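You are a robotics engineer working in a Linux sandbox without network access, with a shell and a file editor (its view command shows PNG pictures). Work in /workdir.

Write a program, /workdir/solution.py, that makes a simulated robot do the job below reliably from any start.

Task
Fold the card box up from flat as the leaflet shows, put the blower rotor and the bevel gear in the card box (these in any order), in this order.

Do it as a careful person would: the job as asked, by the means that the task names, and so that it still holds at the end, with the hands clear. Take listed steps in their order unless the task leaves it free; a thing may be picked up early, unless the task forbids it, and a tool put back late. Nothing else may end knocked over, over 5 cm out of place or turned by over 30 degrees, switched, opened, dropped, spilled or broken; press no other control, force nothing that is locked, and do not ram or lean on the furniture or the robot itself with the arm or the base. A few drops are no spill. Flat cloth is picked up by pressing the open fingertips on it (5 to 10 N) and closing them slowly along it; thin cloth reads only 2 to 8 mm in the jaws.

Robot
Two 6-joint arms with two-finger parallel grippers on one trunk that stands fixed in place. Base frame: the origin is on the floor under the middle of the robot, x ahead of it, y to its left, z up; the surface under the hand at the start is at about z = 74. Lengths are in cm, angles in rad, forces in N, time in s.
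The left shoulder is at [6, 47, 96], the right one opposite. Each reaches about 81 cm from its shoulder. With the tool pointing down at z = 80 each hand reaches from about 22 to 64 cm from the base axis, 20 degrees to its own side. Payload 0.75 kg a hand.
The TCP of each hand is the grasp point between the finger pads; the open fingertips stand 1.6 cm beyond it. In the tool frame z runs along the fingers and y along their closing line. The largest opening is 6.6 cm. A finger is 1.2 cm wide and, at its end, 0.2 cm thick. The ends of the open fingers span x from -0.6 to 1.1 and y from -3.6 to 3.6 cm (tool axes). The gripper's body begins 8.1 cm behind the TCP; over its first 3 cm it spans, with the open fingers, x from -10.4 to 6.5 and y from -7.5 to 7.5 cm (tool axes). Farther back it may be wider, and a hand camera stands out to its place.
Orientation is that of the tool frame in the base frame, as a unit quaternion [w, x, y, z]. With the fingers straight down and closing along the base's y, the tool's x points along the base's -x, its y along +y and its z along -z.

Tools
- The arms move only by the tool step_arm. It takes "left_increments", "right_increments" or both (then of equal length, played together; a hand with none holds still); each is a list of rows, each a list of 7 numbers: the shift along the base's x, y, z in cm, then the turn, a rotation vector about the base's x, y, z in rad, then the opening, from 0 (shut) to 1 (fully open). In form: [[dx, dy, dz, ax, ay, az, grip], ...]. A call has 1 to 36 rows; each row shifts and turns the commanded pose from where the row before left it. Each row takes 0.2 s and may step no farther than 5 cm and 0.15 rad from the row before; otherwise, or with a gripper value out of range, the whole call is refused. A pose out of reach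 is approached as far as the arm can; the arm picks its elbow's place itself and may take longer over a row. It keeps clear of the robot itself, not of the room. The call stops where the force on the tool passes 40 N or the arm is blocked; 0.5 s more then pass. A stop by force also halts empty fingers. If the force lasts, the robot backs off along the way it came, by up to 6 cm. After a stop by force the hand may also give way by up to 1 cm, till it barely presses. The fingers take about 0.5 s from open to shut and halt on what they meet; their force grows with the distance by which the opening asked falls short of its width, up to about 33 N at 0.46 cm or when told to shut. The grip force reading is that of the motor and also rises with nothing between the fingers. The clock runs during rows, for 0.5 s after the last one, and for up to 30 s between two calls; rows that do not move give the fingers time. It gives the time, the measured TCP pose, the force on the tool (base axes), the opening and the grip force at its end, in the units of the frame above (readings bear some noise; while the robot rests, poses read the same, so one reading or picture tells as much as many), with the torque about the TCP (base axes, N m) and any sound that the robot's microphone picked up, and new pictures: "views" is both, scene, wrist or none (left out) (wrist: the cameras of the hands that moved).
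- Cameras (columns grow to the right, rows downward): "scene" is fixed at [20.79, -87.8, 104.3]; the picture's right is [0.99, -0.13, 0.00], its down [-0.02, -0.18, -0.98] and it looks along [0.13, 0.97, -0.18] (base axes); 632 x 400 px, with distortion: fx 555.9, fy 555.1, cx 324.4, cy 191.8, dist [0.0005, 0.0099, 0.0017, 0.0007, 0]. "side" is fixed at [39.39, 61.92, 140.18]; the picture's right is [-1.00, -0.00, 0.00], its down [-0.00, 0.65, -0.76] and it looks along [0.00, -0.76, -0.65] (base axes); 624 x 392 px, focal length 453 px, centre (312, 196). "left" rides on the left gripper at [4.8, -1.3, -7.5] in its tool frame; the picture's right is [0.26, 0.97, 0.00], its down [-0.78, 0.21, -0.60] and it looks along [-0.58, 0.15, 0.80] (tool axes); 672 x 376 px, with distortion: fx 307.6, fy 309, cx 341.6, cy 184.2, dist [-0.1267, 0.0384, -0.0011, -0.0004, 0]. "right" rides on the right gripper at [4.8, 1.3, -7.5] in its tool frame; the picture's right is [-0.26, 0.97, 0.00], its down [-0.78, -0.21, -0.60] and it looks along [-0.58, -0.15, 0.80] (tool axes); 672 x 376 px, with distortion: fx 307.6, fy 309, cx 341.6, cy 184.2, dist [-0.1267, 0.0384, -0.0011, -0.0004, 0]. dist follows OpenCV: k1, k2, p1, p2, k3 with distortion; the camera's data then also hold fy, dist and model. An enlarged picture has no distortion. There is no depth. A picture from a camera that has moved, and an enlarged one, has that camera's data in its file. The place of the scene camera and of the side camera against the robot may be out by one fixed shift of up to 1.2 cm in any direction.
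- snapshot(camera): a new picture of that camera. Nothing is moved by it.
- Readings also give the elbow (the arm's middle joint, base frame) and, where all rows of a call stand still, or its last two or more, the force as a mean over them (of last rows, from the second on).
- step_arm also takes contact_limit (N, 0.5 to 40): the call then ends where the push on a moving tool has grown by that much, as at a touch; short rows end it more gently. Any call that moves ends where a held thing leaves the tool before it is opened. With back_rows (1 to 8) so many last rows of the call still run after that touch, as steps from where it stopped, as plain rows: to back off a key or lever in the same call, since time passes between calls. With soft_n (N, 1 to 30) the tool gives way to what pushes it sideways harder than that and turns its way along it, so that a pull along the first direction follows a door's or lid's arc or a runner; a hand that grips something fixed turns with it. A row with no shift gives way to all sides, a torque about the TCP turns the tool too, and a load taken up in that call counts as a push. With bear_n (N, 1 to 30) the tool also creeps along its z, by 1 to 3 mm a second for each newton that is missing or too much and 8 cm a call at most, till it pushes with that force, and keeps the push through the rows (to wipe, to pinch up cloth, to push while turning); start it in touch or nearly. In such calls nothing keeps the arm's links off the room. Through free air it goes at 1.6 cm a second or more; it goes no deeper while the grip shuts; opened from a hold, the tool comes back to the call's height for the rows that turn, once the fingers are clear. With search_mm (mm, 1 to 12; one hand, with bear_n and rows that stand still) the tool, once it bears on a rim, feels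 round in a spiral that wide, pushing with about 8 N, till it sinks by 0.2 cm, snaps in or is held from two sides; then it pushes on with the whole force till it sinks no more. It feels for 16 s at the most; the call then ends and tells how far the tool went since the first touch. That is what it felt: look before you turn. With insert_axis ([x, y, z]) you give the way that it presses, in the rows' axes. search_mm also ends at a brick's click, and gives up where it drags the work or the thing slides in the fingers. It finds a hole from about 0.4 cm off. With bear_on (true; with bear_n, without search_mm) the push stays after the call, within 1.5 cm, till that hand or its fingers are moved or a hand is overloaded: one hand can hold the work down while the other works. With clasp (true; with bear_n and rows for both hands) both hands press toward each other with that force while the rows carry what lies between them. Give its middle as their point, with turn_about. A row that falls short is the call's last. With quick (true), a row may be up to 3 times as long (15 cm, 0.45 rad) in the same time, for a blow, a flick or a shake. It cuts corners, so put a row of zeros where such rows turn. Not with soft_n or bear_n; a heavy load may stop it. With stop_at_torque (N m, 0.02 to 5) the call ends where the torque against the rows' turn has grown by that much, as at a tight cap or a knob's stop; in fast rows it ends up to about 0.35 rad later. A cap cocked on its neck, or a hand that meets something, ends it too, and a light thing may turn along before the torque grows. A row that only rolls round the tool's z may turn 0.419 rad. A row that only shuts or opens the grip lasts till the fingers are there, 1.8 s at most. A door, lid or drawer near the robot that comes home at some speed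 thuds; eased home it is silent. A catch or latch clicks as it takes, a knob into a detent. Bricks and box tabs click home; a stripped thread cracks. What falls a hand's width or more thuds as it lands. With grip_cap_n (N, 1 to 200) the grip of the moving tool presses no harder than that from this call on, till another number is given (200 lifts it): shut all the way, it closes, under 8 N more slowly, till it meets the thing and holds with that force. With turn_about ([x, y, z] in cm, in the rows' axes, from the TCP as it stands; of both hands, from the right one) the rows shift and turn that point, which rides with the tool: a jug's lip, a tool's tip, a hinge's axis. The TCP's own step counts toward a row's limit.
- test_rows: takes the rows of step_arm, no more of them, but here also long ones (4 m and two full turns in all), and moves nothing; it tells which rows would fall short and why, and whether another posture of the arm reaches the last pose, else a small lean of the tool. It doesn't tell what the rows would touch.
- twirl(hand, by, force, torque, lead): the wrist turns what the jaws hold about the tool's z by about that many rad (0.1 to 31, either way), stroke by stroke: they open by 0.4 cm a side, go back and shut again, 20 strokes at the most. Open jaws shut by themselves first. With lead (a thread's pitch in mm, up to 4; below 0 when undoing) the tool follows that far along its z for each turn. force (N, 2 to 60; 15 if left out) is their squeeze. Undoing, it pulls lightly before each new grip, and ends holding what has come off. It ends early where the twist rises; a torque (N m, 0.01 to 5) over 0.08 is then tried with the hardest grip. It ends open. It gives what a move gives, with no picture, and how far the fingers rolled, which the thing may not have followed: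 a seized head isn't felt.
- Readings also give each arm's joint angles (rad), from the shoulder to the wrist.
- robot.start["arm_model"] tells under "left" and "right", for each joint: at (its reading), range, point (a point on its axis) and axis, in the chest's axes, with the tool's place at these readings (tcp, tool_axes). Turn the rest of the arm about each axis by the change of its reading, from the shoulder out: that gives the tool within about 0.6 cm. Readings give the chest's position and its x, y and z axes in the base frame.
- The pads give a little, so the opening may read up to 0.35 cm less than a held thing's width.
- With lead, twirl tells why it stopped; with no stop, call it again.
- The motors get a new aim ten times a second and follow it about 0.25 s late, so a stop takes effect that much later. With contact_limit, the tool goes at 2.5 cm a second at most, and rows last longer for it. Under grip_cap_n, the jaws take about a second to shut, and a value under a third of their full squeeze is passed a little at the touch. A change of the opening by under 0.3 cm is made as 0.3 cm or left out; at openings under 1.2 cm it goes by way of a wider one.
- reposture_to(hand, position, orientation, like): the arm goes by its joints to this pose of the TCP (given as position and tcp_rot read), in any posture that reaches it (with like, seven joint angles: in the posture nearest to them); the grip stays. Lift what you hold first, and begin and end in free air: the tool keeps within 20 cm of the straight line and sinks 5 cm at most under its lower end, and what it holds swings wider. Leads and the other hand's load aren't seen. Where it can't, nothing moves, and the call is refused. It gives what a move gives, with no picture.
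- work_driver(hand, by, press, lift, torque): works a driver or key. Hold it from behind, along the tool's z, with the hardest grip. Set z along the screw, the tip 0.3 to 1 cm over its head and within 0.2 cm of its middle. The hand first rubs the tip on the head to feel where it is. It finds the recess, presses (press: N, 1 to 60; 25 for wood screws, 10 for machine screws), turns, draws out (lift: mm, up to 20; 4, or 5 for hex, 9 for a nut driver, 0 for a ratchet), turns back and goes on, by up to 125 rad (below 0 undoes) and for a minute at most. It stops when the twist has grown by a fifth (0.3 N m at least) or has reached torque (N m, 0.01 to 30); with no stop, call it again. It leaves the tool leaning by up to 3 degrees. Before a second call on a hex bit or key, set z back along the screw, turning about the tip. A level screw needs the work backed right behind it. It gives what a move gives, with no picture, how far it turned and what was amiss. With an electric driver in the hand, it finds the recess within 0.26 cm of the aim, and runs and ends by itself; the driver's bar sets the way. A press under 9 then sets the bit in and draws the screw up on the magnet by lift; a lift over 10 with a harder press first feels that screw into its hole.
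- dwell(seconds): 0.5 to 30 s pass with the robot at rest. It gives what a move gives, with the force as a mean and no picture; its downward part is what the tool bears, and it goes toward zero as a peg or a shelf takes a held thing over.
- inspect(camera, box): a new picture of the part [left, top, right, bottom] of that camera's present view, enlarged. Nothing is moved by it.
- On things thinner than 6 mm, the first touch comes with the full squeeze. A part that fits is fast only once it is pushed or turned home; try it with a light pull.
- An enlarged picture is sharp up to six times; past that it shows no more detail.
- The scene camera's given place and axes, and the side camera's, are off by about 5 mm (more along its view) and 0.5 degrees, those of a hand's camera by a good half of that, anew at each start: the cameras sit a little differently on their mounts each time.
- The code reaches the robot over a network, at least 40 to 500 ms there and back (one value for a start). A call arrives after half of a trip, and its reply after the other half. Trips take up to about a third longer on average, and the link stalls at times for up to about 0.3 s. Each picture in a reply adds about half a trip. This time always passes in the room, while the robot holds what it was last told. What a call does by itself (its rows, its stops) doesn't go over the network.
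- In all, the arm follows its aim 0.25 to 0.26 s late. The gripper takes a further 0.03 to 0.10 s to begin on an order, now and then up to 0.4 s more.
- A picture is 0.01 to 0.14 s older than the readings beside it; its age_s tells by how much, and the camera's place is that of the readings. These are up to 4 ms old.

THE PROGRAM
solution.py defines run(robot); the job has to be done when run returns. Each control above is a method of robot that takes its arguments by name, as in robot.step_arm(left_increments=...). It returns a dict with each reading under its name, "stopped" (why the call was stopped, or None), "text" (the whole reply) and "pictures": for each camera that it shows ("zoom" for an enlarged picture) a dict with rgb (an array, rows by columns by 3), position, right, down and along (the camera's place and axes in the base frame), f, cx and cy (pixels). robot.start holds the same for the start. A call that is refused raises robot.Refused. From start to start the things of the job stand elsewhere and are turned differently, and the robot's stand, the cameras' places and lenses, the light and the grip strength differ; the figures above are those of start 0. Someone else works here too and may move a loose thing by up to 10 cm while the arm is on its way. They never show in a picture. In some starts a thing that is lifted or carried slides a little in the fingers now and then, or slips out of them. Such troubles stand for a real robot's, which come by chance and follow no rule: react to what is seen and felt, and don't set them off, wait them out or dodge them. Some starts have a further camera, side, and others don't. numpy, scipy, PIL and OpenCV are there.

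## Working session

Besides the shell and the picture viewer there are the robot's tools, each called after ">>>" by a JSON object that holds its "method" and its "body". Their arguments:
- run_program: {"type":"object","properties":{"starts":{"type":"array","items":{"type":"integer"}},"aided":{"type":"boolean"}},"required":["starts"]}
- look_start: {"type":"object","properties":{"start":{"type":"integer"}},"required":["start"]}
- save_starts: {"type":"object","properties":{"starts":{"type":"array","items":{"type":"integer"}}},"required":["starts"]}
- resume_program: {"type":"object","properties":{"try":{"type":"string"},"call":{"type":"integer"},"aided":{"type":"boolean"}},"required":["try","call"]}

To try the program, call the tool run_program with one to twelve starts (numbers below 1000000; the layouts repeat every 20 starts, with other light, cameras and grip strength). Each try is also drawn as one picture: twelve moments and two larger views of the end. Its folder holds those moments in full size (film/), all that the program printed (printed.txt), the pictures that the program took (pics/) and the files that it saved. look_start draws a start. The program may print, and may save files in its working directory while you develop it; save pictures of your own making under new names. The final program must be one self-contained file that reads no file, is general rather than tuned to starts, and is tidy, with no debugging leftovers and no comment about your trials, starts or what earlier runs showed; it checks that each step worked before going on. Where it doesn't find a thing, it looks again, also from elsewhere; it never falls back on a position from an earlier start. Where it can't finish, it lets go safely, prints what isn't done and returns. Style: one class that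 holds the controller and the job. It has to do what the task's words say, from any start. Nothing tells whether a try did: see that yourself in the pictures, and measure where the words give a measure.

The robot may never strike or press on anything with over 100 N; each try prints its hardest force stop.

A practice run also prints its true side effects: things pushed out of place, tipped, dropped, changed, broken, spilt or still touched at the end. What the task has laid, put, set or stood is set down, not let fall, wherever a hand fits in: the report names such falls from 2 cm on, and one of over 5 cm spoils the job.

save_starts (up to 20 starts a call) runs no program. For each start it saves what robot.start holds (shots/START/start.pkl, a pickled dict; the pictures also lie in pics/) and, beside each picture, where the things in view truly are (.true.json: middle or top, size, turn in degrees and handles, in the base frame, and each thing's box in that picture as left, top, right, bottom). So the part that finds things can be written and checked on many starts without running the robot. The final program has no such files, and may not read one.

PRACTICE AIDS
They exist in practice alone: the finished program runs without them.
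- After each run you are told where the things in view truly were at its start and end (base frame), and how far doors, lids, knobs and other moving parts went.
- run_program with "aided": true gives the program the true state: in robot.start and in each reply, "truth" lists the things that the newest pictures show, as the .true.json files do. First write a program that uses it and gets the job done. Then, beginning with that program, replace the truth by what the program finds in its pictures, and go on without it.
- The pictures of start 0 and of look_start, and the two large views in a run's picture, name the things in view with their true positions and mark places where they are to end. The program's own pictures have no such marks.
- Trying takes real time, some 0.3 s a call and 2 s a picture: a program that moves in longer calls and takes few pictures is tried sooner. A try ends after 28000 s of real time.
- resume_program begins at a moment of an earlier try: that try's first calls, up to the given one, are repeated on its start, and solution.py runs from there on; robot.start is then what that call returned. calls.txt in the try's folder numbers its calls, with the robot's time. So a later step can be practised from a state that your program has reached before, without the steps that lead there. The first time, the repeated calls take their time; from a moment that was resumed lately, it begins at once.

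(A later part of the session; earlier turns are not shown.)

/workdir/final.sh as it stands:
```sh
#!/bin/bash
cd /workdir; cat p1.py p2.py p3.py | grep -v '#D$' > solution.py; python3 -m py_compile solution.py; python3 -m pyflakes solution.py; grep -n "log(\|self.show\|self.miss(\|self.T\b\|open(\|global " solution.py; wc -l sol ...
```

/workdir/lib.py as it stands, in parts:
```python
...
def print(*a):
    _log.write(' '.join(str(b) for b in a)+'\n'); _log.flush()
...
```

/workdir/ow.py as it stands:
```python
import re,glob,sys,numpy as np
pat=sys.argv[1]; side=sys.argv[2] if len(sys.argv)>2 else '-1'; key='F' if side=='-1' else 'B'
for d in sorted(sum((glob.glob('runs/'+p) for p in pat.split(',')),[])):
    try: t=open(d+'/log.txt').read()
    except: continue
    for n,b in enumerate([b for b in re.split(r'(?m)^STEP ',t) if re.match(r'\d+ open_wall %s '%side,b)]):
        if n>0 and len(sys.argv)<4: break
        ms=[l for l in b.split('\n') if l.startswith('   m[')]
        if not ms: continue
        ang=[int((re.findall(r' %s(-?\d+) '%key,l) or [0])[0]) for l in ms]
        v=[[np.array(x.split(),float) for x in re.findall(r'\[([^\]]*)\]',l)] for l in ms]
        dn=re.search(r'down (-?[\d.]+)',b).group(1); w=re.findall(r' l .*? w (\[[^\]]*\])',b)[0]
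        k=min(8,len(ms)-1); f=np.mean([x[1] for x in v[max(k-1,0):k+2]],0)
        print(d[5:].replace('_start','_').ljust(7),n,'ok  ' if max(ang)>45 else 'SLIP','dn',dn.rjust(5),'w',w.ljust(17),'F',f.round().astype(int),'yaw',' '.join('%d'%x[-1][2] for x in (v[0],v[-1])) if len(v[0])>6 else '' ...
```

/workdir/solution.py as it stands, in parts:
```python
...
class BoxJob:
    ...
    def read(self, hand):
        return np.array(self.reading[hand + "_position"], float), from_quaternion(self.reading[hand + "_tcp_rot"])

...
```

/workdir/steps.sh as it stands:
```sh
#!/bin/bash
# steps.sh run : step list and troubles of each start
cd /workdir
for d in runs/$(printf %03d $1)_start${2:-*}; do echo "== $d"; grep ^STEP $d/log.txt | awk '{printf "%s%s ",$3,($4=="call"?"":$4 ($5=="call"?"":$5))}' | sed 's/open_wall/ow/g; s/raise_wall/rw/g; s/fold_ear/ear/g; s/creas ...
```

>>> {"method": "run_program", "body": {"starts": [106,66,86,20,61,59], "aided": true}}

```text
start 106: the program ran to its end; ended at 260 s after 204 calls; force stops 0; side effects: om box is still touched; picture: runs/101_start106/film.png
truly, at the start (base frame, cm): card box middle [42.0, 9.5, 74.1], turned -93.0 degrees; blower rotor middle [34.2, -25.7, 75.7], turned -148.0 degrees; card box inside top [42.4, 9.5, 74.3], turned -93.0 degrees; bevel gear middle [38.4, -32.5, 75.6], turned -148.0 degrees; card box front wall middle [32.2, 10.1, 74.1], turned to 0.0 degrees (shut 90.0, open 0.0); card box left front ear middle [33.1, 23.5, 74.1], turned to 0.0 degrees (shut 90.0, open 0.0); card box left outer wall middle [42.8, 23.5, 74.1], turned to 0.0 degrees (shut 90.0, open 0.0); card box right front ear middle [31.5, -3.4, 74.1], turned to 0.0 degrees (shut 90.0, open 0.0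); card box left wall top middle [43.0, 27.0, 74.1], turned to 0.0 degrees (shut 90.0, open 0.0); card box back wall middle [51.8, 9.0, 74.1], turned to 0.0 degrees (shut 90.0, open 0.0); card box right outer wall middle [41.2, -4.5, 74.1], turned to 0.0 degrees (shut 90.0, open 0.0); card box left inner wall middle [43.1, 30.4, 74.1], turned to 0.0 degrees (shut 90.0, open 0.0); card box left back ear middle [52.4, 22.4, 74.1], turned to 0.0 degrees (shut 90.0, open 0.0); card box right inner wall middle [40.8, -11.4, 74.1], turned to 0.0 degrees (shut 90.0, open 0.0); card box right wall top middle [41.0, -7.9, 74.1], turned to 0.0 degrees (shut 90.0, open 0.0); order tray middle [36.3, -29.1, 74.6], turned -148.0 degrees
truly, at the end (base frame, cm): card box middle [39.1, 12.6, 74.2], turned -89.0 degrees; blower rotor middle [34.2, -25.7, 75.7], turned -148.0 degrees; card box inside top [39.5, 12.6, 74.3], turned -89.0 degrees; bevel gear middle [38.4, -32.5, 75.6], turned -148.0 degrees; card box right outer wall middle [39.4, -1.4, 74.2], turned to 0.1 degrees (shut 90.0, open 0.0); card box right wall top middle [39.5, -4.9, 74.2], turned to 0.3 degrees (shut 90.0, open 0.0); card box right back ear middle [46.9, -0.7, 77.1], turned to -13.7 degrees (shut 90.0, open 0.0); card box right front ear middle [32.4, -1.0, 77.2], turned to -0.9 degrees (shut 90.0, open 0.0); card box right inner wall middle [39.5, -8.3, 74.2], turned to -0.0 degrees (shut 90.0, open 0.0); card box front wall middle [32.1, 12.4, 77.3], turned to 84.2 degrees (shut 90.0, open 0.0); card box back wall middle [45.9, 12.7, 77.3], turned to 87.7 degrees (shut 90.0, open 0.0); card box left front ear middle [31.8, 25.9, 77.2], turned to -0.9 degrees (shut 90.0, open 0.0); card box left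 back ear middle [46.3, 26.1, 77.1], turned to -13.7 degrees (shut 90.0, open 0.0); card box left outer wall middle [38.8, 26.6, 74.2], turned to -0.0 degrees (shut 90.0, open 0.0); card box left wall top middle [38.7, 30.1, 74.2], turned to 0.1 degrees (shut 90.0, open 0.0); card box left inner wall middle [38.7, 33.5, 74.2], turned to -0.0 degrees (shut 90.0, open 0.0)
truly, parts that move: card box front wall turns from 90 (shut) to 0 (open) degrees: 0 at the start, 0 to 141.6 on the way, 84.2 at the end; card box left front ear turns from 90 (shut) to 0 (open) degrees: 0 at the start, -13.9 to 0.1 on the way, -0.9 at the end; card box left outer wall turns from 90 (shut) to 0 (open) degrees: 0 at the start, -0.4 to 0.1 on the way, -0 at the end; card box right front ear turns from 90 (shut) to 0 (open) degrees: 0 at the start, -13.9 to 2.7 on the way, -0.9 at the end; card box left wall top turns from 90 (shut) to 0 (open) degrees: 0 at the start, 0 to 0.2 on the way, 0.1 at the end; card box back wall turns from 90 (shut) to 0 (open) degrees: 0 at the start, 0 to 147.4 on the way, 87.7 at the end; card box right outer wall turns from 90 (shut) to 0 (open) degrees: 0 at the start, 0 to 4.2 on the way, 0.1 at the end; card box left inner wall turns from 90 (shut) to 0 (open) degrees: 0 at the start, 0 to 0 on the way, -0 at the end

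start 66: the program ran to its end; ended at 257 s after 152 calls; force stops 0; side effects: om box is still touched; picture: runs/101_start66/film.png
truly, at the start (base frame, cm): card box middle [42.0, 9.5, 74.1], turned -93.0 degrees; blower rotor middle [34.2, -25.7, 75.7], turned -148.0 degrees; card box inside top [42.4, 9.5, 74.3], turned -93.0 degrees; bevel gear middle [38.4, -32.5, 75.6], turned -148.0 degrees; card box front wall middle [32.2, 10.1, 74.1], turned to 0.0 degrees (shut 90.0, open 0.0); card box left front ear middle [33.1, 23.5, 74.1], turned to 0.0 degrees (shut 90.0, open 0.0); card box right front ear middle [31.5, -3.4, 74.1], turned to 0.0 degrees (shut 90.0, open 0.0); card box left outer wall middle [42.8, 23.5, 74.1], turned to 0.0 degrees (shut 90.0, open 0.0); card box right outer wall middle [41.2, -4.5, 74.1], turned to 0.0 degrees (shut 90.0, open 0.0); card box back wall middle [51.8, 9.0, 74.1], turned to 0.0 degrees (shut 90.0, open 0.0); order tray middle [36.3, -29.1, 74.6], turned -148.0 degrees; card box left wall top middle [43.0, 27.0, 74.1], turned to 0.0 degrees (shut 90.0, open 0.0); card box right wall top middle [41.0, -7.9, 74.1], turned to 0.0 degrees (shut 90.0, open 0.0); card box left back ear middle [52.4, 22.4, 74.1], turned to 0.0 degrees (shut 90.0, open 0.0); card box left inner wall middle [43.1, 30.4, 74.1], turned to 0.0 degrees (shut 90.0, open 0.0); card box right back ear middle [50.9, -4.5, 74.1], turned to 0.0 degrees (shut 90.0, open 0.0)
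truly, at the end (base frame, cm): card box middle [39.0, 12.2, 74.2], turned -91.0 degrees; blower rotor middle [34.2, -25.7, 75.7], turned -148.0 degrees; card box inside top [39.4, 12.2, 74.3], turned -91.0 degrees; bevel gear middle [38.4, -32.5, 75.6], turned -148.0 degrees; card box right outer wall middle [38.9, -1.8, 74.2], turned to 0.3 degrees (shut 90.0, open 0.0); card box right back ear middle [46.3, -1.2, 77.1], turned to -13.9 degrees (shut 90.0, open 0.0); card box right wall top middle [38.8, -5.2, 74.2], turned to 0.3 degrees (shut 90.0, open 0.0); card box right front ear middle [31.2, -1.0, 77.2], turned to -19.2 degrees (shut 90.0, open 0.0); card box right inner wall middle [38.8, -8.7, 74.2], turned to -0.0 degrees (shut 90.0, open 0.0); card box front wall middle [32.3, 12.3, 77.3], turned to 89.0 degrees (shut 90.0, open 0.0); card box back wall middle [45.8, 12.2, 77.3], turned to 87.7 degrees (shut 90.0, open 0.0); card box left front ear middle [31.4, 25.6, 77.2], turned to -19.2 degrees (shut 90.0, open 0.0); card box left back ear middle [46.6, 25.6, 77.1], turned to -13.9 degrees (shut 90.0, open 0.0); card box left outer wall middle [39.1, 26.2, 74.2], turned to -0.0 degrees (shut 90.0, open 0.0); card box left wall top middle [39.2, 29.7, 74.2], turned to 0.1 degrees (shut 90.0, open 0.0); card box left inner wall middle [39.2, 33.2, 74.2], turned to -0.0 degrees (shut 90.0, open 0.0)
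truly, parts that move: card box front wall turns from 90 (shut) to 0 (open) degrees: 0 at the start, 0 to 149.4 on the way, 89 at the end; card box left front ear turns from 90 (shut) to 0 (open) degrees: 0 at the start, -38.4 to 0.1 on the way, -19.2 at the end; card box right front ear turns from 90 (shut) to 0 (open) degrees: 0 at the start, -38.4 to 2.7 on the way, -19.2 at the end; card box left outer wall turns from 90 (shut) to 0 (open) degrees: 0 at the start, -0.1 to 0.1 on the way, -0 at the end; card box right outer wall turns from 90 (shut) to 0 (open) degrees: 0 at the start, 0 to 4 on the way, 0.3 at the end; card box back wall turns from 90 (shut) to 0 (open) degrees: 0 at the start, 0 to 147.4 on the way, 87.7 at the end; card box left wall top turns from 90 (shut) to 0 (open) degrees: 0 at the start, 0 to 0.1 on the way, 0.1 at the end; card box right wall top turns from 90 (shut) to 0 (open) degrees: 0 at the start, 0 to 0.3 on the way, 0.3 at the end

start 86: the program ran to its end; ended at 269 s after 153 calls; force stops 0; side effects: om box is still touched; picture: runs/101_start86/film.png
truly, at the start (base frame, cm): card box middle [42.0, 9.5, 74.1], turned -93.0 degrees; blower rotor middle [34.2, -25.7, 75.7], turned -148.0 degrees; card box inside top [42.4, 9.5, 74.3], turned -93.0 degrees; bevel gear middle [38.4, -32.5, 75.6], turned -148.0 degrees; order tray middle [36.3, -29.1, 74.6], turned -148.0 degrees; card box right inner wall middle [40.8, -11.4, 74.1], turned to 0.0 degrees (shut 90.0, open 0.0); card box right wall top middle [41.0, -7.9, 74.1], turned to 0.0 degrees (shut 90.0, open 0.0); card box front wall middle [32.2, 10.1, 74.1], turned to 0.0 degrees (shut 90.0, open 0.0); card box right outer wall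 middle [41.2, -4.5, 74.1], turned to 0.0 degrees (shut 90.0, open 0.0); card box right front ear middle [31.5, -3.4, 74.1], turned to 0.0 degrees (shut 90.0, open 0.0); card box back wall middle [51.8, 9.0, 74.1], turned to 0.0 degrees (shut 90.0, open 0.0); card box left front ear middle [33.1, 23.5, 74.1], turned to 0.0 degrees (shut 90.0, open 0.0); card box right back ear middle [50.9, -4.5, 74.1], turned to 0.0 degrees (shut 90.0, open 0.0); card box left outer wall middle [42.8, 23.5, 74.1], turned to 0.0 degrees (shut 90.0, open 0.0); card box left wall top middle [43.0, 27.0, 74.1], turned to 0.0 degrees (shut 90.0, open 0.0); card box left back ear middle [52.4, 22.4, 74.1], turned to 0.0 degrees (shut 90.0, open 0.0)
truly, at the end (base frame, cm): card box middle [38.7, 12.3, 74.1], turned -90.0 degrees; blower rotor middle [34.2, -25.7, 75.7], turned -148.0 degrees; card box inside top [39.1, 12.3, 74.3], turned -90.0 degrees; bevel gear middle [38.4, -32.5, 75.6], turned -148.0 degrees; card box right outer wall middle [38.7, -1.7, 74.2], turned to 0.3 degrees (shut 90.0, open 0.0); card box right back ear middle [46.1, -1.2, 77.1], turned to -9.1 degrees (shut 90.0, open 0.0); card box right wall top middle [38.7, -5.2, 74.2], turned to 0.3 degrees (shut 90.0, open 0.0); card box right front ear middle [31.1, -1.1, 77.1], turned to -15.9 degrees (shut 90.0, open 0.0); card box right inner wall middle [38.7, -8.6, 74.2], turned to -0.0 degrees (shut 90.0, open 0.0); card box back wall middle [45.6, 12.3, 77.3], turned to 85.8 degrees (shut 90.0, open 0.0); card box front wall middle [32.0, 12.3, 77.3], turned to 88.3 degrees (shut 90.0, open 0.0); card box left front ear middle [31.1, 25.6, 77.1], turned to -15.9 degrees (shut 90.0, open 0.0); card box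 left back ear middle [46.0, 25.7, 77.1], turned to -9.1 degrees (shut 90.0, open 0.0); card box left outer wall middle [38.7, 26.3, 74.1], turned to -0.0 degrees (shut 90.0, open 0.0); card box left wall top middle [38.7, 29.8, 74.2], turned to 0.1 degrees (shut 90.0, open 0.0); card box left inner wall middle [38.7, 33.2, 74.2], turned to -0.0 degrees (shut 90.0, open 0.0)
truly, parts that move: card box right inner wall turns from 90 (shut) to 0 (open) degrees: 0 at the start, 0 to 0 on the way, -0 at the end; card box right wall top turns from 90 (shut) to 0 (open) degrees: 0 at the start, 0 to 0.3 on the way, 0.3 at the end; card box front wall turns from 90 (shut) to 0 (open) degrees: 0 at the start, 0 to 148.1 on the way, 88.3 at the end; card box right outer wall turns from 90 (shut) to 0 (open) degrees: 0 at the start, 0 to 4.5 on the way, 0.3 at the end; card box right front ear turns from 90 (shut) to 0 (open) degrees: 0 at the start, -32.7 to 3 on the way, -15.9 at the end; card box back wall turns from 90 (shut) to 0 (open) degrees: 0 at the start, 0 to 144.3 on the way, 85.8 at the end; card box left front ear turns from 90 (shut) to 0 (open) degrees: 0 at the start, -32.7 to 0.1 on the way, -15.9 at the end; card box right back ear turns from 90 (shut) to 0 (open) degrees: 0 at the start, -22 to 0 on the way, -9.1 at the end

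start 20: the program ran to its end; ended at 306 s after 219 calls; force stops 0; side effects: om box is still touched; picture: runs/101_start20/film.png
truly, at the start (base frame, cm): card box middle [35.4, 0.5, 74.1], turned -54.0 degrees; blower rotor middle [32.0, -25.2, 75.7], turned -102.0 degrees; card box inside top [35.7, 0.7, 74.3], turned -54.0 degrees; bevel gear middle [39.9, -26.9, 75.6], turned -102.0 degrees; folded teal t-shirt middle [57.2, -40.0, 79.2], turned -90.0 degrees; folded teal t-shirt middle [58.3, -40.1, 77.1], turned -89.0 degrees; order tray middle [35.9, -26.0, 74.6], turned -102.0 degrees; folded teal t-shirt middle [57.4, -39.8, 75.0], turned -91.0 degrees; card box back wall middle [43.3, 6.3, 74.1], turned to 0.0 degrees (shut 90.0, open 0.0); card box left outer wall middle [27.1, 11.8, 74.1], turned to 0.0 degrees (shut 90.0, open 0.0); card box left back ear middle [35.2, 17.1, 74.1], turned to 0.0 degrees (shut 90.0, open 0.0); card box right inner wall middle [47.7, -16.4, 74.1], turned to 0.0 degrees (shut 90.0, open 0.0); card box left wall top middle [25.0, 14.6, 74.1], turned to 0.0 degrees (shut 90.0, open 0.0); card box front wall middle [27.5, -5.3, 74.1], turned to 0.0 degrees (shut 90.0, open 0.0); card box right wall top middle [45.7, -13.6, 74.1], turned to 0.0 degrees (shut 90.0, open 0.0); card box left front ear middle [19.6, 5.7, 74.1], turned to 0.0 degrees (shut 90.0, open 0.0)
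truly, at the end (base frame, cm): card box middle [39.8, 12.4, 74.1], turned -94.0 degrees; blower rotor middle [32.0, -25.2, 75.7], turned -102.0 degrees; card box inside top [40.2, 12.4, 74.3], turned -94.0 degrees; bevel gear middle [39.9, -26.9, 75.6], turned -102.0 degrees; card box right outer wall middle [38.9, -1.6, 74.1], turned to 0.0 degrees (shut 90.0, open 0.0); card box right wall top middle [38.7, -5.0, 74.2], turned to 0.4 degrees (shut 90.0, open 0.0); card box right back ear middle [46.4, -1.5, 77.1], turned to -14.0 degrees (shut 90.0, open 0.0); card box right front ear middle [31.6, -0.5, 77.1], turned to -7.9 degrees (shut 90.0, open 0.0); card box right inner wall middle [38.4, -8.5, 74.2], turned to -0.0 degrees (shut 90.0, open 0.0); card box back wall middle [46.6, 11.9, 77.3], turned to 87.6 degrees (shut 90.0, open 0.0); card box front wall middle [32.9, 12.9, 77.3], turned to 85.4 degrees (shut 90.0, open 0.0); card box left front ear middle [33.4, 26.3, 77.1], turned to -7.9 degrees (shut 90.0, open 0.0); card box left back ear middle [48.2, 25.3, 77.1], turned to -14.0 degrees (shut 90.0, open 0.0); card box left outer wall middle [40.8, 26.4, 74.1], turned to -0.0 degrees (shut 90.0, open 0.0); card box left wall top middle [41.0, 29.8, 74.2], turned to 0.2 degrees (shut 90.0, open 0.0); card box left inner wall middle [41.2, 33.3, 74.2], turned to -0.0 degrees (shut 90.0, open 0.0)
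truly, parts that move: card box back wall turns from 90 (shut) to 0 (open) degrees: 0 at the start, 0 to 147.4 on the way, 87.6 at the end; card box left outer wall turns from 90 (shut) to 0 (open) degrees: 0 at the start, -0.1 to 0 on the way, -0 at the end; card box left back ear turns from 90 (shut) to 0 (open) degrees: 0 at the start, -29.7 to 0 on the way, -14 at the end; card box right inner wall turns from 90 (shut) to 0 (open) degrees: 0 at the start, 0 to 0 on the way, -0 at the end; card box left wall top turns from 90 (shut) to 0 (open) degrees: 0 at the start, 0 to 0.2 on the way, 0.2 at the end; card box front wall turns from 90 (shut) to 0 (open) degrees: 0 at the start, 0 to 143.6 on the way, 85.4 at the end; card box right wall top turns from 90 (shut) to 0 (open) degrees: 0 at the start, 0 to 0.4 on the way, 0.4 at the end; card box left front ear turns from 90 (shut) to 0 (open) degrees: 0 at the start, -20 to 0 on the way, -7.9 at the end

start 61: the program ran to its end; ended at 266 s after 153 calls; force stops 0; side effects: om box is still touched; picture: runs/101_start61/film.png
truly, at the start (base frame, cm): card box middle [38.7, 23.0, 74.1], turned -101.0 degrees; blower rotor middle [25.9, -7.7, 75.7], turned -149.0 degrees; card box inside top [39.1, 22.9, 74.3], turned -101.0 degrees; bevel gear middle [30.0, -14.5, 75.6], turned -149.0 degrees; card box front wall middle [29.1, 24.8, 74.1], turned to 0.0 degrees (shut 90.0, open 0.0); card box left front ear middle [31.8, 38.0, 74.1], turned to 0.0 degrees (shut 90.0, open 0.0); card box left outer wall middle [41.4, 36.7, 74.1], turned to 0.0 degrees (shut 90.0, open 0.0); card box left wall top middle [42.1, 40.1, 74.1], turned to 0.0 degrees (shut 90.0, open 0.0); card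 box back wall middle [48.4, 21.1, 74.1], turned to 0.0 degrees (shut 90.0, open 0.0); card box right front ear middle [26.7, 11.6, 74.1], turned to 0.0 degrees (shut 90.0, open 0.0); card box left back ear middle [50.8, 34.4, 74.1], turned to 0.0 degrees (shut 90.0, open 0.0); card box right outer wall middle [36.1, 9.2, 74.1], turned to 0.0 degrees (shut 90.0, open 0.0); card box left inner wall middle [42.7, 43.5, 74.1], turned to 0.0 degrees (shut 90.0, open 0.0); order tray middle [28.0, -11.1, 74.6], turned -149.0 degrees; card box right inner wall middle [34.8, 2.4, 74.1], turned to 0.0 degrees (shut 90.0, open 0.0); card box right wall top middle [35.4, 5.8, 74.1], turned to 0.0 degrees (shut 90.0, open 0.0)
truly, at the end (base frame, cm): card box middle [40.1, 18.6, 74.1], turned -87.0 degrees; blower rotor middle [25.8, -8.5, 75.7], turned -148.0 degrees; card box inside top [40.5, 18.6, 74.3], turned -87.0 degrees; bevel gear middle [30.1, -15.3, 75.6], turned -148.0 degrees; card box right outer wall middle [40.8, 4.6, 74.2], turned to 0.2 degrees (shut 90.0, open 0.0); card box right back ear middle [47.7, 5.5, 77.2], turned to -0.7 degrees (shut 90.0, open 0.0); card box right wall top middle [40.9, 1.2, 74.2], turned to 0.3 degrees (shut 90.0, open 0.0); card box right front ear middle [33.3, 4.9, 77.1], turned to -13.8 degrees (shut 90.0, open 0.0); card box right inner wall middle [41.1, -2.3, 74.2], turned to 0.0 degrees (shut 90.0, open 0.0); card box back wall middle [47.0, 19.0, 77.3], turned to 83.6 degrees (shut 90.0, open 0.0); card box front wall middle [33.3, 18.3, 77.3], turned to 87.8 degrees (shut 90.0, open 0.0); card box left front ear middle [31.9, 31.6, 77.1], turned to -13.8 degrees (shut 90.0, open 0.0); card box left back ear middle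 [46.4, 32.4, 77.2], turned to -0.7 degrees (shut 90.0, open 0.0); card box left outer wall middle [39.4, 32.6, 74.2], turned to -0.0 degrees (shut 90.0, open 0.0); card box left wall top middle [39.2, 36.1, 74.2], turned to 0.3 degrees (shut 90.0, open 0.0); card box left inner wall middle [39.0, 39.5, 74.2], turned to -0.0 degrees (shut 90.0, open 0.0)
truly, parts that move: card box front wall turns from 90 (shut) to 0 (open) degrees: 0 at the start, -0.1 to 147.3 on the way, 87.8 at the end; card box left front ear turns from 90 (shut) to 0 (open) degrees: 0 at the start, -29 to 0.2 on the way, -13.8 at the end; card box left outer wall turns from 90 (shut) to 0 (open) degrees: 0 at the start, -0.1 to 0.2 on the way, -0 at the end; card box left wall top turns from 90 (shut) to 0 (open) degrees: 0 at the start, 0 to 0.3 on the way, 0.3 at the end; card box back wall turns from 90 (shut) to 0 (open) degrees: 0 at the start, 0 to 141 on the way, 83.6 at the end; card box right front ear turns from 90 (shut) to 0 (open) degrees: 0 at the start, -29 to 0.6 on the way, -13.8 at the end; card box left back ear turns from 90 (shut) to 0 (open) degrees: 0 at the start, -12.7 to 0 on the way, -0.7 at the end; card box right outer wall turns from 90 (shut) to 0 (open) degrees: 0 at the start, 0 to 2 on the way, 0.2 at the end

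start 59: the program ran to its end; ended at 239 s after 172 calls; force stops 0; side effects: om box is still touched; picture: runs/101_start59/film.png
truly, at the start (base frame, cm): card box middle [37.6, 17.2, 74.1], turned -67.0 degrees; blower rotor middle [35.7, -15.0, 75.7], turned -92.0 degrees; card box inside top [38.0, 17.4, 74.3], turned -67.0 degrees; bevel gear middle [43.7, -15.3, 75.6], turned -92.0 degrees; order tray middle [39.7, -15.2, 74.6], turned -92.0 degrees; card box right front ear middle [33.9, 1.0, 74.1], turned to 0.0 degrees (shut 90.0, open 0.0); card box right inner wall middle [45.7, -2.1, 74.1], turned to 0.0 degrees (shut 90.0, open 0.0); card box right wall top middle [44.4, 1.1, 74.1], turned to 0.0 degrees (shut 90.0, open 0.0); card box right outer wall middle [43.0, 4.3, 74.1], turned to 0.0 degrees (shut 90.0, open 0.0); card box back wall middle [46.6, 21.0, 74.1], turned to 0.0 degrees (shut 90.0, open 0.0); card box left outer wall middle [32.1, 30.1, 74.1], turned to 0.0 degrees (shut 90.0, open 0.0); card box front wall middle [28.6, 13.4, 74.1], turned to 0.0 degrees (shut 90.0, open 0.0); card box left back ear middle [41.3, 33.4, 74.1], turned to 0.0 degrees (shut 90.0, open 0.0); card box left wall top middle [30.8, 33.3, 74.1], turned to 0.0 degrees (shut 90.0, open 0.0); card box left front ear middle [23.4, 25.9, 74.1], turned to 0.0 degrees (shut 90.0, open 0.0); card box left inner wall middle [29.5, 36.5, 74.1], turned to 0.0 degrees (shut 90.0, open 0.0)
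truly, at the end (base frame, cm): card box middle [39.3, 14.7, 74.1], turned -93.0 degrees; blower rotor middle [35.7, -15.0, 75.7], turned -92.0 degrees; card box inside top [39.7, 14.7, 74.3], turned -93.0 degrees; bevel gear middle [43.7, -15.3, 75.6], turned -92.0 degrees; card box right outer wall middle [38.6, 0.8, 74.2], turned to 0.1 degrees (shut 90.0, open 0.0); card box right wall top middle [38.5, -2.7, 74.2], turned to 0.3 degrees (shut 90.0, open 0.0); card box right back ear middle [46.1, 1.0, 77.1], turned to -13.0 degrees (shut 90.0, open 0.0); card box right front ear middle [31.5, 1.6, 77.1], turned to -1.1 degrees (shut 90.0, open 0.0); card box right inner wall middle [38.3, -6.2, 74.2], turned to -0.0 degrees (shut 90.0, open 0.0); card box back wall middle [46.1, 14.4, 77.3], turned to 87.4 degrees (shut 90.0, open 0.0); card box front wall middle [32.1, 15.1, 77.3], turned to 81.0 degrees (shut 90.0, open 0.0); card box left front ear middle [32.7, 28.5, 77.1], turned to -1.1 degrees (shut 90.0, open 0.0); card box left back ear middle [47.3, 27.8, 77.1], turned to -13.0 degrees (shut 90.0, open 0.0); card box left outer wall middle [39.9, 28.7, 74.1], turned to -0.0 degrees (shut 90.0, open 0.0); order tray middle [39.7, -15.2, 74.6], turned -92.0 degrees; card box left wall top middle [40.1, 32.2, 74.2], turned to 0.1 degrees (shut 90.0, open 0.0)
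truly, parts that move: card box right front ear turns from 90 (shut) to 0 (open) degrees: 0 at the start, -3.7 to 2.1 on the way, -1.1 at the end; card box right inner wall turns from 90 (shut) to 0 (open) degrees: 0 at the start, 0 to 0 on the way, -0 at the end; card box right wall top turns from 90 (shut) to 0 (open) degrees: 0 at the start, 0 to 0.3 on the way, 0.3 at the end; card box right outer wall turns from 90 (shut) to 0 (open) degrees: 0 at the start, 0 to 3.9 on the way, 0.1 at the end; card box back wall turns from 90 (shut) to 0 (open) degrees: 0 at the start, 0 to 147 on the way, 87.4 at the end; card box left outer wall turns from 90 (shut) to 0 (open) degrees: 0 at the start, 0 to 0.1 on the way, -0 at the end; card box front wall turns from 90 (shut) to 0 (open) degrees: 0 at the start, 0 to 136.5 on the way, 81 at the end; card box left back ear turns from 90 (shut) to 0 (open) degrees: 0 at the start, -27.9 to 0 on the way, -13 at the end
```

```bash
cd /workdir && ./steps.sh 101; python3 ow.py '101_*' -1 all;  python3 ow.py '101_*' 1 all
```

```text
== runs/101_start106
survey slide survey ow1 ow1 rw1 st39.0 ow-1 ow-1 rw-1 ear-11 
stop
== runs/101_start20
survey slide survey ow1 ow1 slide survey rw1 st39.0 ow-1 ow-1 rw-1 ear-11 
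stop
== runs/101_start59
survey slide survey ow1 rw1 st39.0 ow-1 ow-1 rw-1 ear-11 
stop
== runs/101_start61
survey slide survey ow1 rw1 st39.0 ow-1 rw-1 ear-11 
stop
== runs/101_start66
survey slide survey ow1 rw1 st39.0 ow-1 rw-1 ear-11 
stop
== runs/101_start86
survey slide survey ow1 rw1 st39.0 ow-1 rw-1 ear-11 
stop
101_106 0 SLIP dn  0.21 w [ 3.  -0.3 -2.3]  F [-17   8  -6] yaw 0 1 [0, 0, 1, 2, 6, 11, 16, 24, 6]
101_106 1 ok   dn  0.03 w [ 3.2 -0.7 -2.3]  F [-17   5  -2] yaw 1 3 [6, 8, 9, 14, 19, 26, 33, 43, 51]
101_20  0 ok   dn  0.10 w [0.8 0.2 2.6]     F [-16   5  -5] yaw 0 1 [0, 1, 1, 1, 5, 10, 15, 21, 30]
101_20  1 ok   dn  0.03 w [ 0.9 -0.3  2.6]  F [-2 -4 -5] yaw 0 -1 [30, 43, 54, 59, 65, 67, 67, 68, 68]
101_59  0 SLIP dn -0.01 w [ 1.5 -2.2 -0.6]  F [-17   5  -5] yaw -2 0 [0, 1, 1, 2, 7, 13, 18, 27, 35]
101_59  1 ok   dn -0.12 w [ 1.4 -2.7 -0.7]  F [-18   8   1] yaw 0 -2 [12, 13, 15, 21, 29, 36, 57, 63, 66]
101_61  0 SLIP dn  0.22 w [-4.1  3.7  1.5]  F [-18   6  -5] yaw 3 4 [0, 0, 0, 2, 9, 14, 20, 28, 34]
101_66  0 ok   dn  0.22 w [ 3.3 -0.6 -3. ]  F [-18   7  -5] yaw 1 2 [0, 0, 1, 1, 4, 10, 14, 21, 29]
101_86  0 ok   dn  0.17 w [ 3.1 -0.3 -2.4]  F [-17   6  -6] yaw 1 2 [0, 0, 0, 1, 4, 10, 15, 22, 29]
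101_106 0 SLIP dn  0.09 w [ 3.4 -0.5 -2.2]  F [18  1 -4] yaw 0 3 [2, 4, 7, 10, 15, 20, 26, 8, 8]
101_106 1 ok   dn  0.07 w [ 3.2 -0.4 -2.4]  F [19  0  0] yaw 3 5 [12, 17, 19, 23, 28, 33, 40, 46, 54]
101_20  0 SLIP dn  0.06 w [ 1.9 -0.4  2.2]  F [20 -1 -4] yaw 4 6 [0, 1, 4, 7, 12, 16, 22, 28, 10]
101_20  1 ok   dn  0.09 w [ 2.1 -0.2  2. ]  F [19 -2  0] yaw 7 8 [10, 15, 18, 22, 27, 32, 39, 52, 58]
101_59  0 SLIP dn  0.14 w [ 2.7 -3.  -0.2]  F [21  1 -4] yaw 0 3 [0, 0, 3, 7, 12, 16, 22, 28, 35]
101_61  0 ok   dn -0.18 w [-5.2  2.9  1.4]  F [19  1 -4] yaw -2 0 [0, 3, 6, 10, 14, 19, 26, 31, 37]
101_66  0 ok   dn  0.07 w [ 3.8 -0.4 -2.7]  F [20  1 -4] yaw 1 4 [0, 0, 2, 7, 11, 15, 20, 26, 33]
101_86  0 ok   dn -0.03 w [ 3.2 -0.1 -2.3]  F [20  1 -4] yaw 2 5 [0, 0, 2, 6, 10, 15, 20, 27, 31]
```

```bash
cd /workdir && cat > lint.py <<'P'
import ast,builtins,collections,re
s=open('solution.py').read(); t=ast.parse(s)
loads=collections.Counter(n.id for n in ast.walk(t) if isinstance(n,ast.Name) and isinstance(n.ctx,ast.Load))
attrs=collections.Counter(n.attr for n in ast.walk(t) if isinstance(n,ast.Attribute) and isinstance(n.ctx,ast.Load))
stores={n.id for n in ast.walk(t) if isinstance(n,ast.Name) and isinstance(n.ctx,ast.Store)}|{a.arg for a in ast.walk(t) if isinstance(a,ast.arg)}
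defs={n.name for n in ast.walk(t) if isinstance(n,(ast.FunctionDef,ast.ClassDef))}
imps={(a.asname or a.name) for n in ast.walk(t) if isinstance(n,(ast.Import,ast.ImportFrom)) for a in n.names}
exc={n.name for n in ast.walk(t) if isinstance(n,ast.ExceptHandler) and n.name}
print('undefined',[n for n in loads if n not in stores|defs|imps|exc and not hasattr(builtins,n)])
print('unused',[n for n in stores|defs|imps if not loads[n] and not attrs[n]])
sa={n.attr for n in ast.walk(t) if isinstance(n,ast.Attribute) and isinstance(n.ctx,ast.Store)}
print('attrs never read',[a for a in sa if not attrs[a]])
selfl={n.attr for n in ast.walk(t) if isinstance(n,ast.Attribute) and isinstance(n.value,ast.Name) and n.value.id=='self' and isinstance(n.ctx,ast.Load)}
print('self attrs undefined',[a for a in selfl if a not in sa|defs])
for f in ast.walk(t):
    if isinstance(f,ast.FunctionDef):
        L={n.id for n in ast.walk(f) if isinstance(n,ast.Name) and isinstance(n.ctx,ast.Load)}
        S={n.id for n in ast.walk(f) if isinstance(n,ast.Name) and isinstance(n.ctx,ast.Store)}|{a.arg for a in f.args.args}
        if S-L-{'_','self'}: print(f.name,S-L-{'_','self'})
print('longest line',max(map(len,s.split('\n'))), 'classes',[n.name for n in ast.walk(t) if isinstance(n,ast.ClassDef)])
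P
sed -i 's/python3 -m pyflakes solution.py;/python3 lint.py;/' final.sh; ./final.sh; grep -n "#" solution.py | grep -v "# ----" | cut -c1-30,60-200 | wc -l
```

```text
undefined []
unused ['run', '__init__', '_']
attrs never read []
self attrs undefined []
longest line 152 classes ['BoxJob']
345:    shades = [np.log(view.light[v, u][card & (panel == index)]) for index in range(13)]
1321 solution.py
97f551b90274ef549af448d1bfbca6df  solution.py
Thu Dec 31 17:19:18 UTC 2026
23
```

```bash
cd /workdir && cp solution.py final_102.bak && cp p3.py p3_102.bak && cp p2.py p2_102.bak && cp p1.py p1_102.bak
```

```text
(no output)
```

>>> {"method": "run_program", "body": {"starts": [112,113,114,115,116,117,118,119,120,121,123,126]}}

```text
start 112: the program ran to its end; ended at 570 s after 355 calls; force stops 0; side effects: none; picture: runs/102_start112/film.png
truly, at the start (base frame, cm): card box middle [31.8, 13.2, 74.1], turned -103.0 degrees; blower rotor middle [23.5, -17.2, 75.7], turned -107.0 degrees; card box inside top [32.2, 13.1, 74.3], turned -103.0 degrees; bevel gear middle [31.1, -19.5, 75.6], turned -107.0 degrees; card box left outer wall middle [34.9, 26.9, 74.1], turned to 0.0 degrees (shut 90.0, open 0.0); card box left back ear middle [44.2, 24.3, 74.1], turned to 0.0 degrees (shut 90.0, open 0.0); card box left wall top middle [35.7, 30.3, 74.1], turned to 0.0 degrees (shut 90.0, open 0.0); card box back wall middle [41.4, 11.1, 74.1], turned to 0.0 degrees (shut 90.0, open 0.0); card box left inner wall middle [36.4, 33.6, 74.1], turned to 0.0 degrees (shut 90.0, open 0.0); card box left front ear middle [25.4, 28.5, 74.1], turned to 0.0 degrees (shut 90.0, open 0.0); card box front wall middle [22.2, 15.4, 74.1], turned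 to 0.0 degrees (shut 90.0, open 0.0); box leaflet middle [64.4, 17.2, 87.3], turned -104.0 degrees; order tray middle [27.3, -18.4, 74.6], turned -107.0 degrees; card box right outer wall middle [28.7, -0.4, 74.1], turned to 0.0 degrees (shut 90.0, open 0.0); card box right back ear middle [38.3, -2.0, 74.1], turned to 0.0 degrees (shut 90.0, open 0.0); card box right inner wall middle [27.2, -7.2, 74.1], turned to 0.0 degrees (shut 90.0, open 0.0)
truly, at the end (base frame, cm): card box middle [32.7, 6.2, 74.1], turned -89.0 degrees; blower rotor middle [32.8, 8.0, 75.6], turned 164.0 degrees; card box inside top [33.1, 6.2, 74.3], turned -89.0 degrees; bevel gear middle [32.7, 2.0, 75.5], turned 164.0 degrees; card box left wall top middle [32.5, 16.7, 80.5], turned to 86.9 degrees (shut 90.0, open 0.0); card box left outer wall middle [32.4, 17.0, 77.3], turned to 89.5 degrees (shut 90.0, open 0.0); card box left front ear middle [28.6, 16.6, 77.4], turned to 89.5 degrees (shut 90.0, open 0.0); card box left inner wall middle [32.5, 16.3, 77.4], turned to 92.5 degrees (shut 90.0, open 0.0); card box left back ear middle [36.2, 16.8, 77.3], turned to 89.6 degrees (shut 90.0, open 0.0); order tray middle [27.4, -18.2, 74.6], turned -106.0 degrees; card box right wall top middle [32.9, -4.3, 80.5], turned to 87.7 degrees (shut 90.0, open 0.0); folded teal t-shirt middle [52.2, -30.0, 79.2], turned -90.0 degrees; card box front wall middle [25.8, 6.0, 77.3], turned to 86.0 degrees (shut 90.0, open 0.0); card box right outer wall middle [32.9, -4.7, 77.3], turned to 89.5 degrees (shut 90.0, open 0.0); card box right inner wall middle [32.9, -4.0, 77.4], turned to 91.6 degrees (shut 90.0, open 0.0); card box back wall middle [39.4, 6.3, 77.3], turned to 88.3 degrees (shut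 90.0, open 0.0)
truly, parts that move: card box left outer wall turns from 90 (shut) to 0 (open) degrees: 0 at the start, 0 to 90.4 on the way, 89.5 at the end; card box left back ear turns from 90 (shut) to 0 (open) degrees: 0 at the start, -29.2 to 153.6 on the way, 89.6 at the end; card box left wall top turns from 90 (shut) to 0 (open) degrees: 0 at the start, 0 to 98.7 on the way, 86.9 at the end; card box back wall turns from 90 (shut) to 0 (open) degrees: 0 at the start, 0 to 147.3 on the way, 88.3 at the end; card box left inner wall turns from 90 (shut) to 0 (open) degrees: 0 at the start, -0.1 to 106.4 on the way, 92.5 at the end; card box left front ear turns from 90 (shut) to 0 (open) degrees: 0 at the start, -22.6 to 149.6 on the way, 89.5 at the end; card box front wall turns from 90 (shut) to 0 (open) degrees: 0 at the start, 0 to 144.5 on the way, 86 at the end; card box right outer wall turns from 90 (shut) to 0 (open) degrees: 0 at the start, 0 to 90.6 on the way, 89.5 at the end
The box is folded and both parts are in it.

start 113: the program ran to its end; ended at 669 s after 395 calls; force stops 1, the hardest at 44 N; side effects: none; picture: runs/102_start113/film.png
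truly, at the start (base frame, cm): card box middle [35.3, 26.6, 74.1], turned -66.0 degrees; blower rotor middle [22.0, -6.6, 75.7], turned -100.0 degrees; card box inside top [35.6, 26.8, 74.3], turned -66.0 degrees; bevel gear middle [29.9, -7.9, 75.6], turned -100.0 degrees; card box right front ear middle [31.9, 10.4, 74.1], turned to 0.0 degrees (shut 90.0, open 0.0); order tray middle [25.9, -7.2, 74.6], turned -100.0 degrees; card box right inner wall middle [43.8, 7.6, 74.1], turned to 0.0 degrees (shut 90.0, open 0.0); card box right wall top middle [42.4, 10.7, 74.1], turned to 0.0 degrees (shut 90.0, open 0.0); card box right outer wall middle [41.0, 13.9, 74.1], turned to 0.0 degrees (shut 90.0, open 0.0); card box front wall middle [26.3, 22.6, 74.1], turned to 0.0 degrees (shut 90.0, open 0.0); card box left back ear middle [38.6, 42.9, 74.1], turned to 0.0 degrees (shut 90.0, open 0.0); card box left outer wall middle [29.5, 39.4, 74.1], turned to 0.0 degrees (shut 90.0, open 0.0); card box right back ear middle [49.6, 18.3, 74.1], turned to 0.0 degrees (shut 90.0, open 0.0); card box left wall top middle [28.1, 42.6, 74.1], turned to 0.0 degrees (shut 90.0, open 0.0); card box back wall middle [44.2, 30.7, 74.1], turned to 0.0 degrees (shut 90.0, open 0.0); card box left inner wall middle [26.7, 45.7, 74.1], turned to 0.0 degrees (shut 90.0, open 0.0)
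truly, at the end (base frame, cm): card box middle [32.3, 9.8, 74.1], turned -91.0 degrees; blower rotor middle [32.1, 11.3, 75.6], turned 164.0 degrees; card box inside top [32.7, 9.8, 74.3], turned -91.0 degrees; bevel gear middle [32.2, 5.9, 75.5], turned 173.0 degrees; card box left wall top middle [32.5, 20.4, 80.5], turned to 87.2 degrees (shut 90.0, open 0.0); card box left front ear middle [28.7, 20.4, 77.3], turned to 89.6 degrees (shut 90.0, open 0.0); card box left outer wall middle [32.5, 20.7, 77.3], turned to 89.5 degrees (shut 90.0, open 0.0); card box left inner wall middle [32.5, 20.0, 77.4], turned to 92.1 degrees (shut 90.0, open 0.0); card box left back ear middle [36.3, 20.3, 77.3], turned to 89.6 degrees (shut 90.0, open 0.0); card box front wall middle [25.4, 10.0, 77.3], turned to 86.8 degrees (shut 90.0, open 0.0); card box back wall middle [39.0, 9.7, 77.3], turned to 87.9 degrees (shut 90.0, open 0.0); folded teal t-shirt middle [52.2, -25.0, 79.2], turned -90.0 degrees; card box right wall top middle [32.0, -0.7, 80.5], turned to 81.0 degrees (shut 90.0, open 0.0); folded teal t-shirt middle [53.3, -25.1, 77.1], turned -89.0 degrees; order tray middle [25.9, -5.7, 74.6], turned -102.0 degrees; folded teal t-shirt middle [52.5, -24.7, 75.0], turned -91.0 degrees
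truly, parts that move: card box right front ear turns from 90 (shut) to 0 (open) degrees: 0 at the start, -26.4 to 153.3 on the way, 89.6 at the end; card box right inner wall turns from 90 (shut) to 0 (open) degrees: 0 at the start, 0 to 107.9 on the way, 98.2 at the end; card box right wall top turns from 90 (shut) to 0 (open) degrees: 0 at the start, 0 to 98.6 on the way, 81 at the end; card box right outer wall turns from 90 (shut) to 0 (open) degrees: 0 at the start, 0 to 90.4 on the way, 89.6 at the end; card box front wall turns from 90 (shut) to 0 (open) degrees: 0 at the start, 0 to 145.9 on the way, 86.8 at the end; card box left back ear turns from 90 (shut) to 0 (open) degrees: 0 at the start, -19.2 to 145 on the way, 89.6 at the end; card box left outer wall turns from 90 (shut) to 0 (open) degrees: 0 at the start, 0 to 90.4 on the way, 89.5 at the end; card box right back ear turns from 90 (shut) to 0 (open) degrees: 0 at the start, -19.2 to 151.6 on the way, 89.6 at the end
The box is folded and both parts are in it.

start 114: the program ran to its end; ended at 608 s after 361 calls; force stops 0; side effects: none; picture: runs/102_start114/film.png
truly, at the start (base frame, cm): card box middle [33.5, 25.0, 74.1], turned -92.0 degrees; blower rotor middle [22.4, -9.6, 75.7], turned 179.0 degrees; card box inside top [33.9, 25.0, 74.3], turned -92.0 degrees; bevel gear middle [22.2, -17.6, 75.6], turned 179.0 degrees; card box back wall middle [43.4, 24.6, 74.1], turned to 0.0 degrees (shut 90.0, open 0.0); card box left back ear middle [43.8, 38.1, 74.1], turned to 0.0 degrees (shut 90.0, open 0.0); card box left outer wall middle [34.1, 39.0, 74.1], turned to 0.0 degrees (shut 90.0, open 0.0); card box left wall top middle [34.3, 42.5, 74.1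], turned to 0.0 degrees (shut 90.0, open 0.0); card box front wall middle [23.7, 25.4, 74.1], turned to 0.0 degrees (shut 90.0, open 0.0); card box right inner wall middle [32.7, 4.1, 74.1], turned to 0.0 degrees (shut 90.0, open 0.0); card box left inner wall middle [34.4, 45.9, 74.1], turned to 0.0 degrees (shut 90.0, open 0.0); card box left front ear middle [24.4, 38.9, 74.1], turned to 0.0 degrees (shut 90.0, open 0.0); card box right wall top middle [32.8, 7.5, 74.1], turned to 0.0 degrees (shut 90.0, open 0.0); card box right back ear middle [42.7, 11.1, 74.1], turned to 0.0 degrees (shut 90.0, open 0.0); card box right outer wall middle [33.0, 11.0, 74.1], turned to 0.0 degrees (shut 90.0, open 0.0); order tray middle [22.3, -13.6, 74.6], turned 179.0 degrees
truly, at the end (base frame, cm): card box middle [32.4, 7.1, 74.1], turned -90.0 degrees; blower rotor middle [32.0, 8.6, 75.6], turned 113.0 degrees; card box inside top [32.8, 7.1, 74.3], turned -90.0 degrees; bevel gear middle [32.4, 3.0, 75.5], turned 90.0 degrees; card box left wall top middle [32.5, 17.6, 80.5], turned to 86.7 degrees (shut 90.0, open 0.0); card box left outer wall middle [32.5, 17.9, 77.3], turned to 89.5 degrees (shut 90.0, open 0.0); card box left front ear middle [28.6, 17.6, 77.4], turned to 89.6 degrees (shut 90.0, open 0.0); card box left inner wall middle [32.5, 17.2, 77.4], turned to 92.7 degrees (shut 90.0, open 0.0); card box left back ear middle [36.2, 17.6, 77.2], turned to 89.6 degrees (shut 90.0, open 0.0); order tray middle [22.1, -15.5, 74.6], turned 178.0 degrees; card box right wall top middle [32.4, -3.4, 80.5], turned to 88.2 degrees (shut 90.0, open 0.0); card box front wall middle [25.6, 7.1, 77.3], turned to 86.3 degrees (shut 90.0, open 0.0); folded teal t-shirt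 middle [52.2, -25.0, 79.2], turned -90.0 degrees; card box back wall middle [39.2, 7.0, 77.3], turned to 88.6 degrees (shut 90.0, open 0.0); card box right outer wall middle [32.4, -3.8, 77.3], turned to 89.5 degrees (shut 90.0, open 0.0); card box right front ear middle [28.5, -3.4, 77.4], turned to 89.6 degrees (shut 90.0, open 0.0)
truly, parts that move: card box back wall turns from 90 (shut) to 0 (open) degrees: 0 at the start, 0 to 139.9 on the way, 88.6 at the end; card box left back ear turns from 90 (shut) to 0 (open) degrees: 0 at the start, -10.4 to 149.1 on the way, 89.6 at the end; card box left outer wall turns from 90 (shut) to 0 (open) degrees: 0 at the start, -0.1 to 90.4 on the way, 89.5 at the end; card box left wall top turns from 90 (shut) to 0 (open) degrees: 0 at the start, 0 to 99.7 on the way, 86.7 at the end; card box front wall turns from 90 (shut) to 0 (open) degrees: 0 at the start, 0 to 145.2 on the way, 86.3 at the end; card box right inner wall turns from 90 (shut) to 0 (open) degrees: 0 at the start, 0 to 109.6 on the way, 91.1 at the end; card box left inner wall turns from 90 (shut) to 0 (open) degrees: 0 at the start, 0 to 105.7 on the way, 92.7 at the end; card box left front ear turns from 90 (shut) to 0 (open) degrees: 0 at the start, -24.5 to 152 on the way, 89.6 at the end
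The box is folded and both parts are in it.

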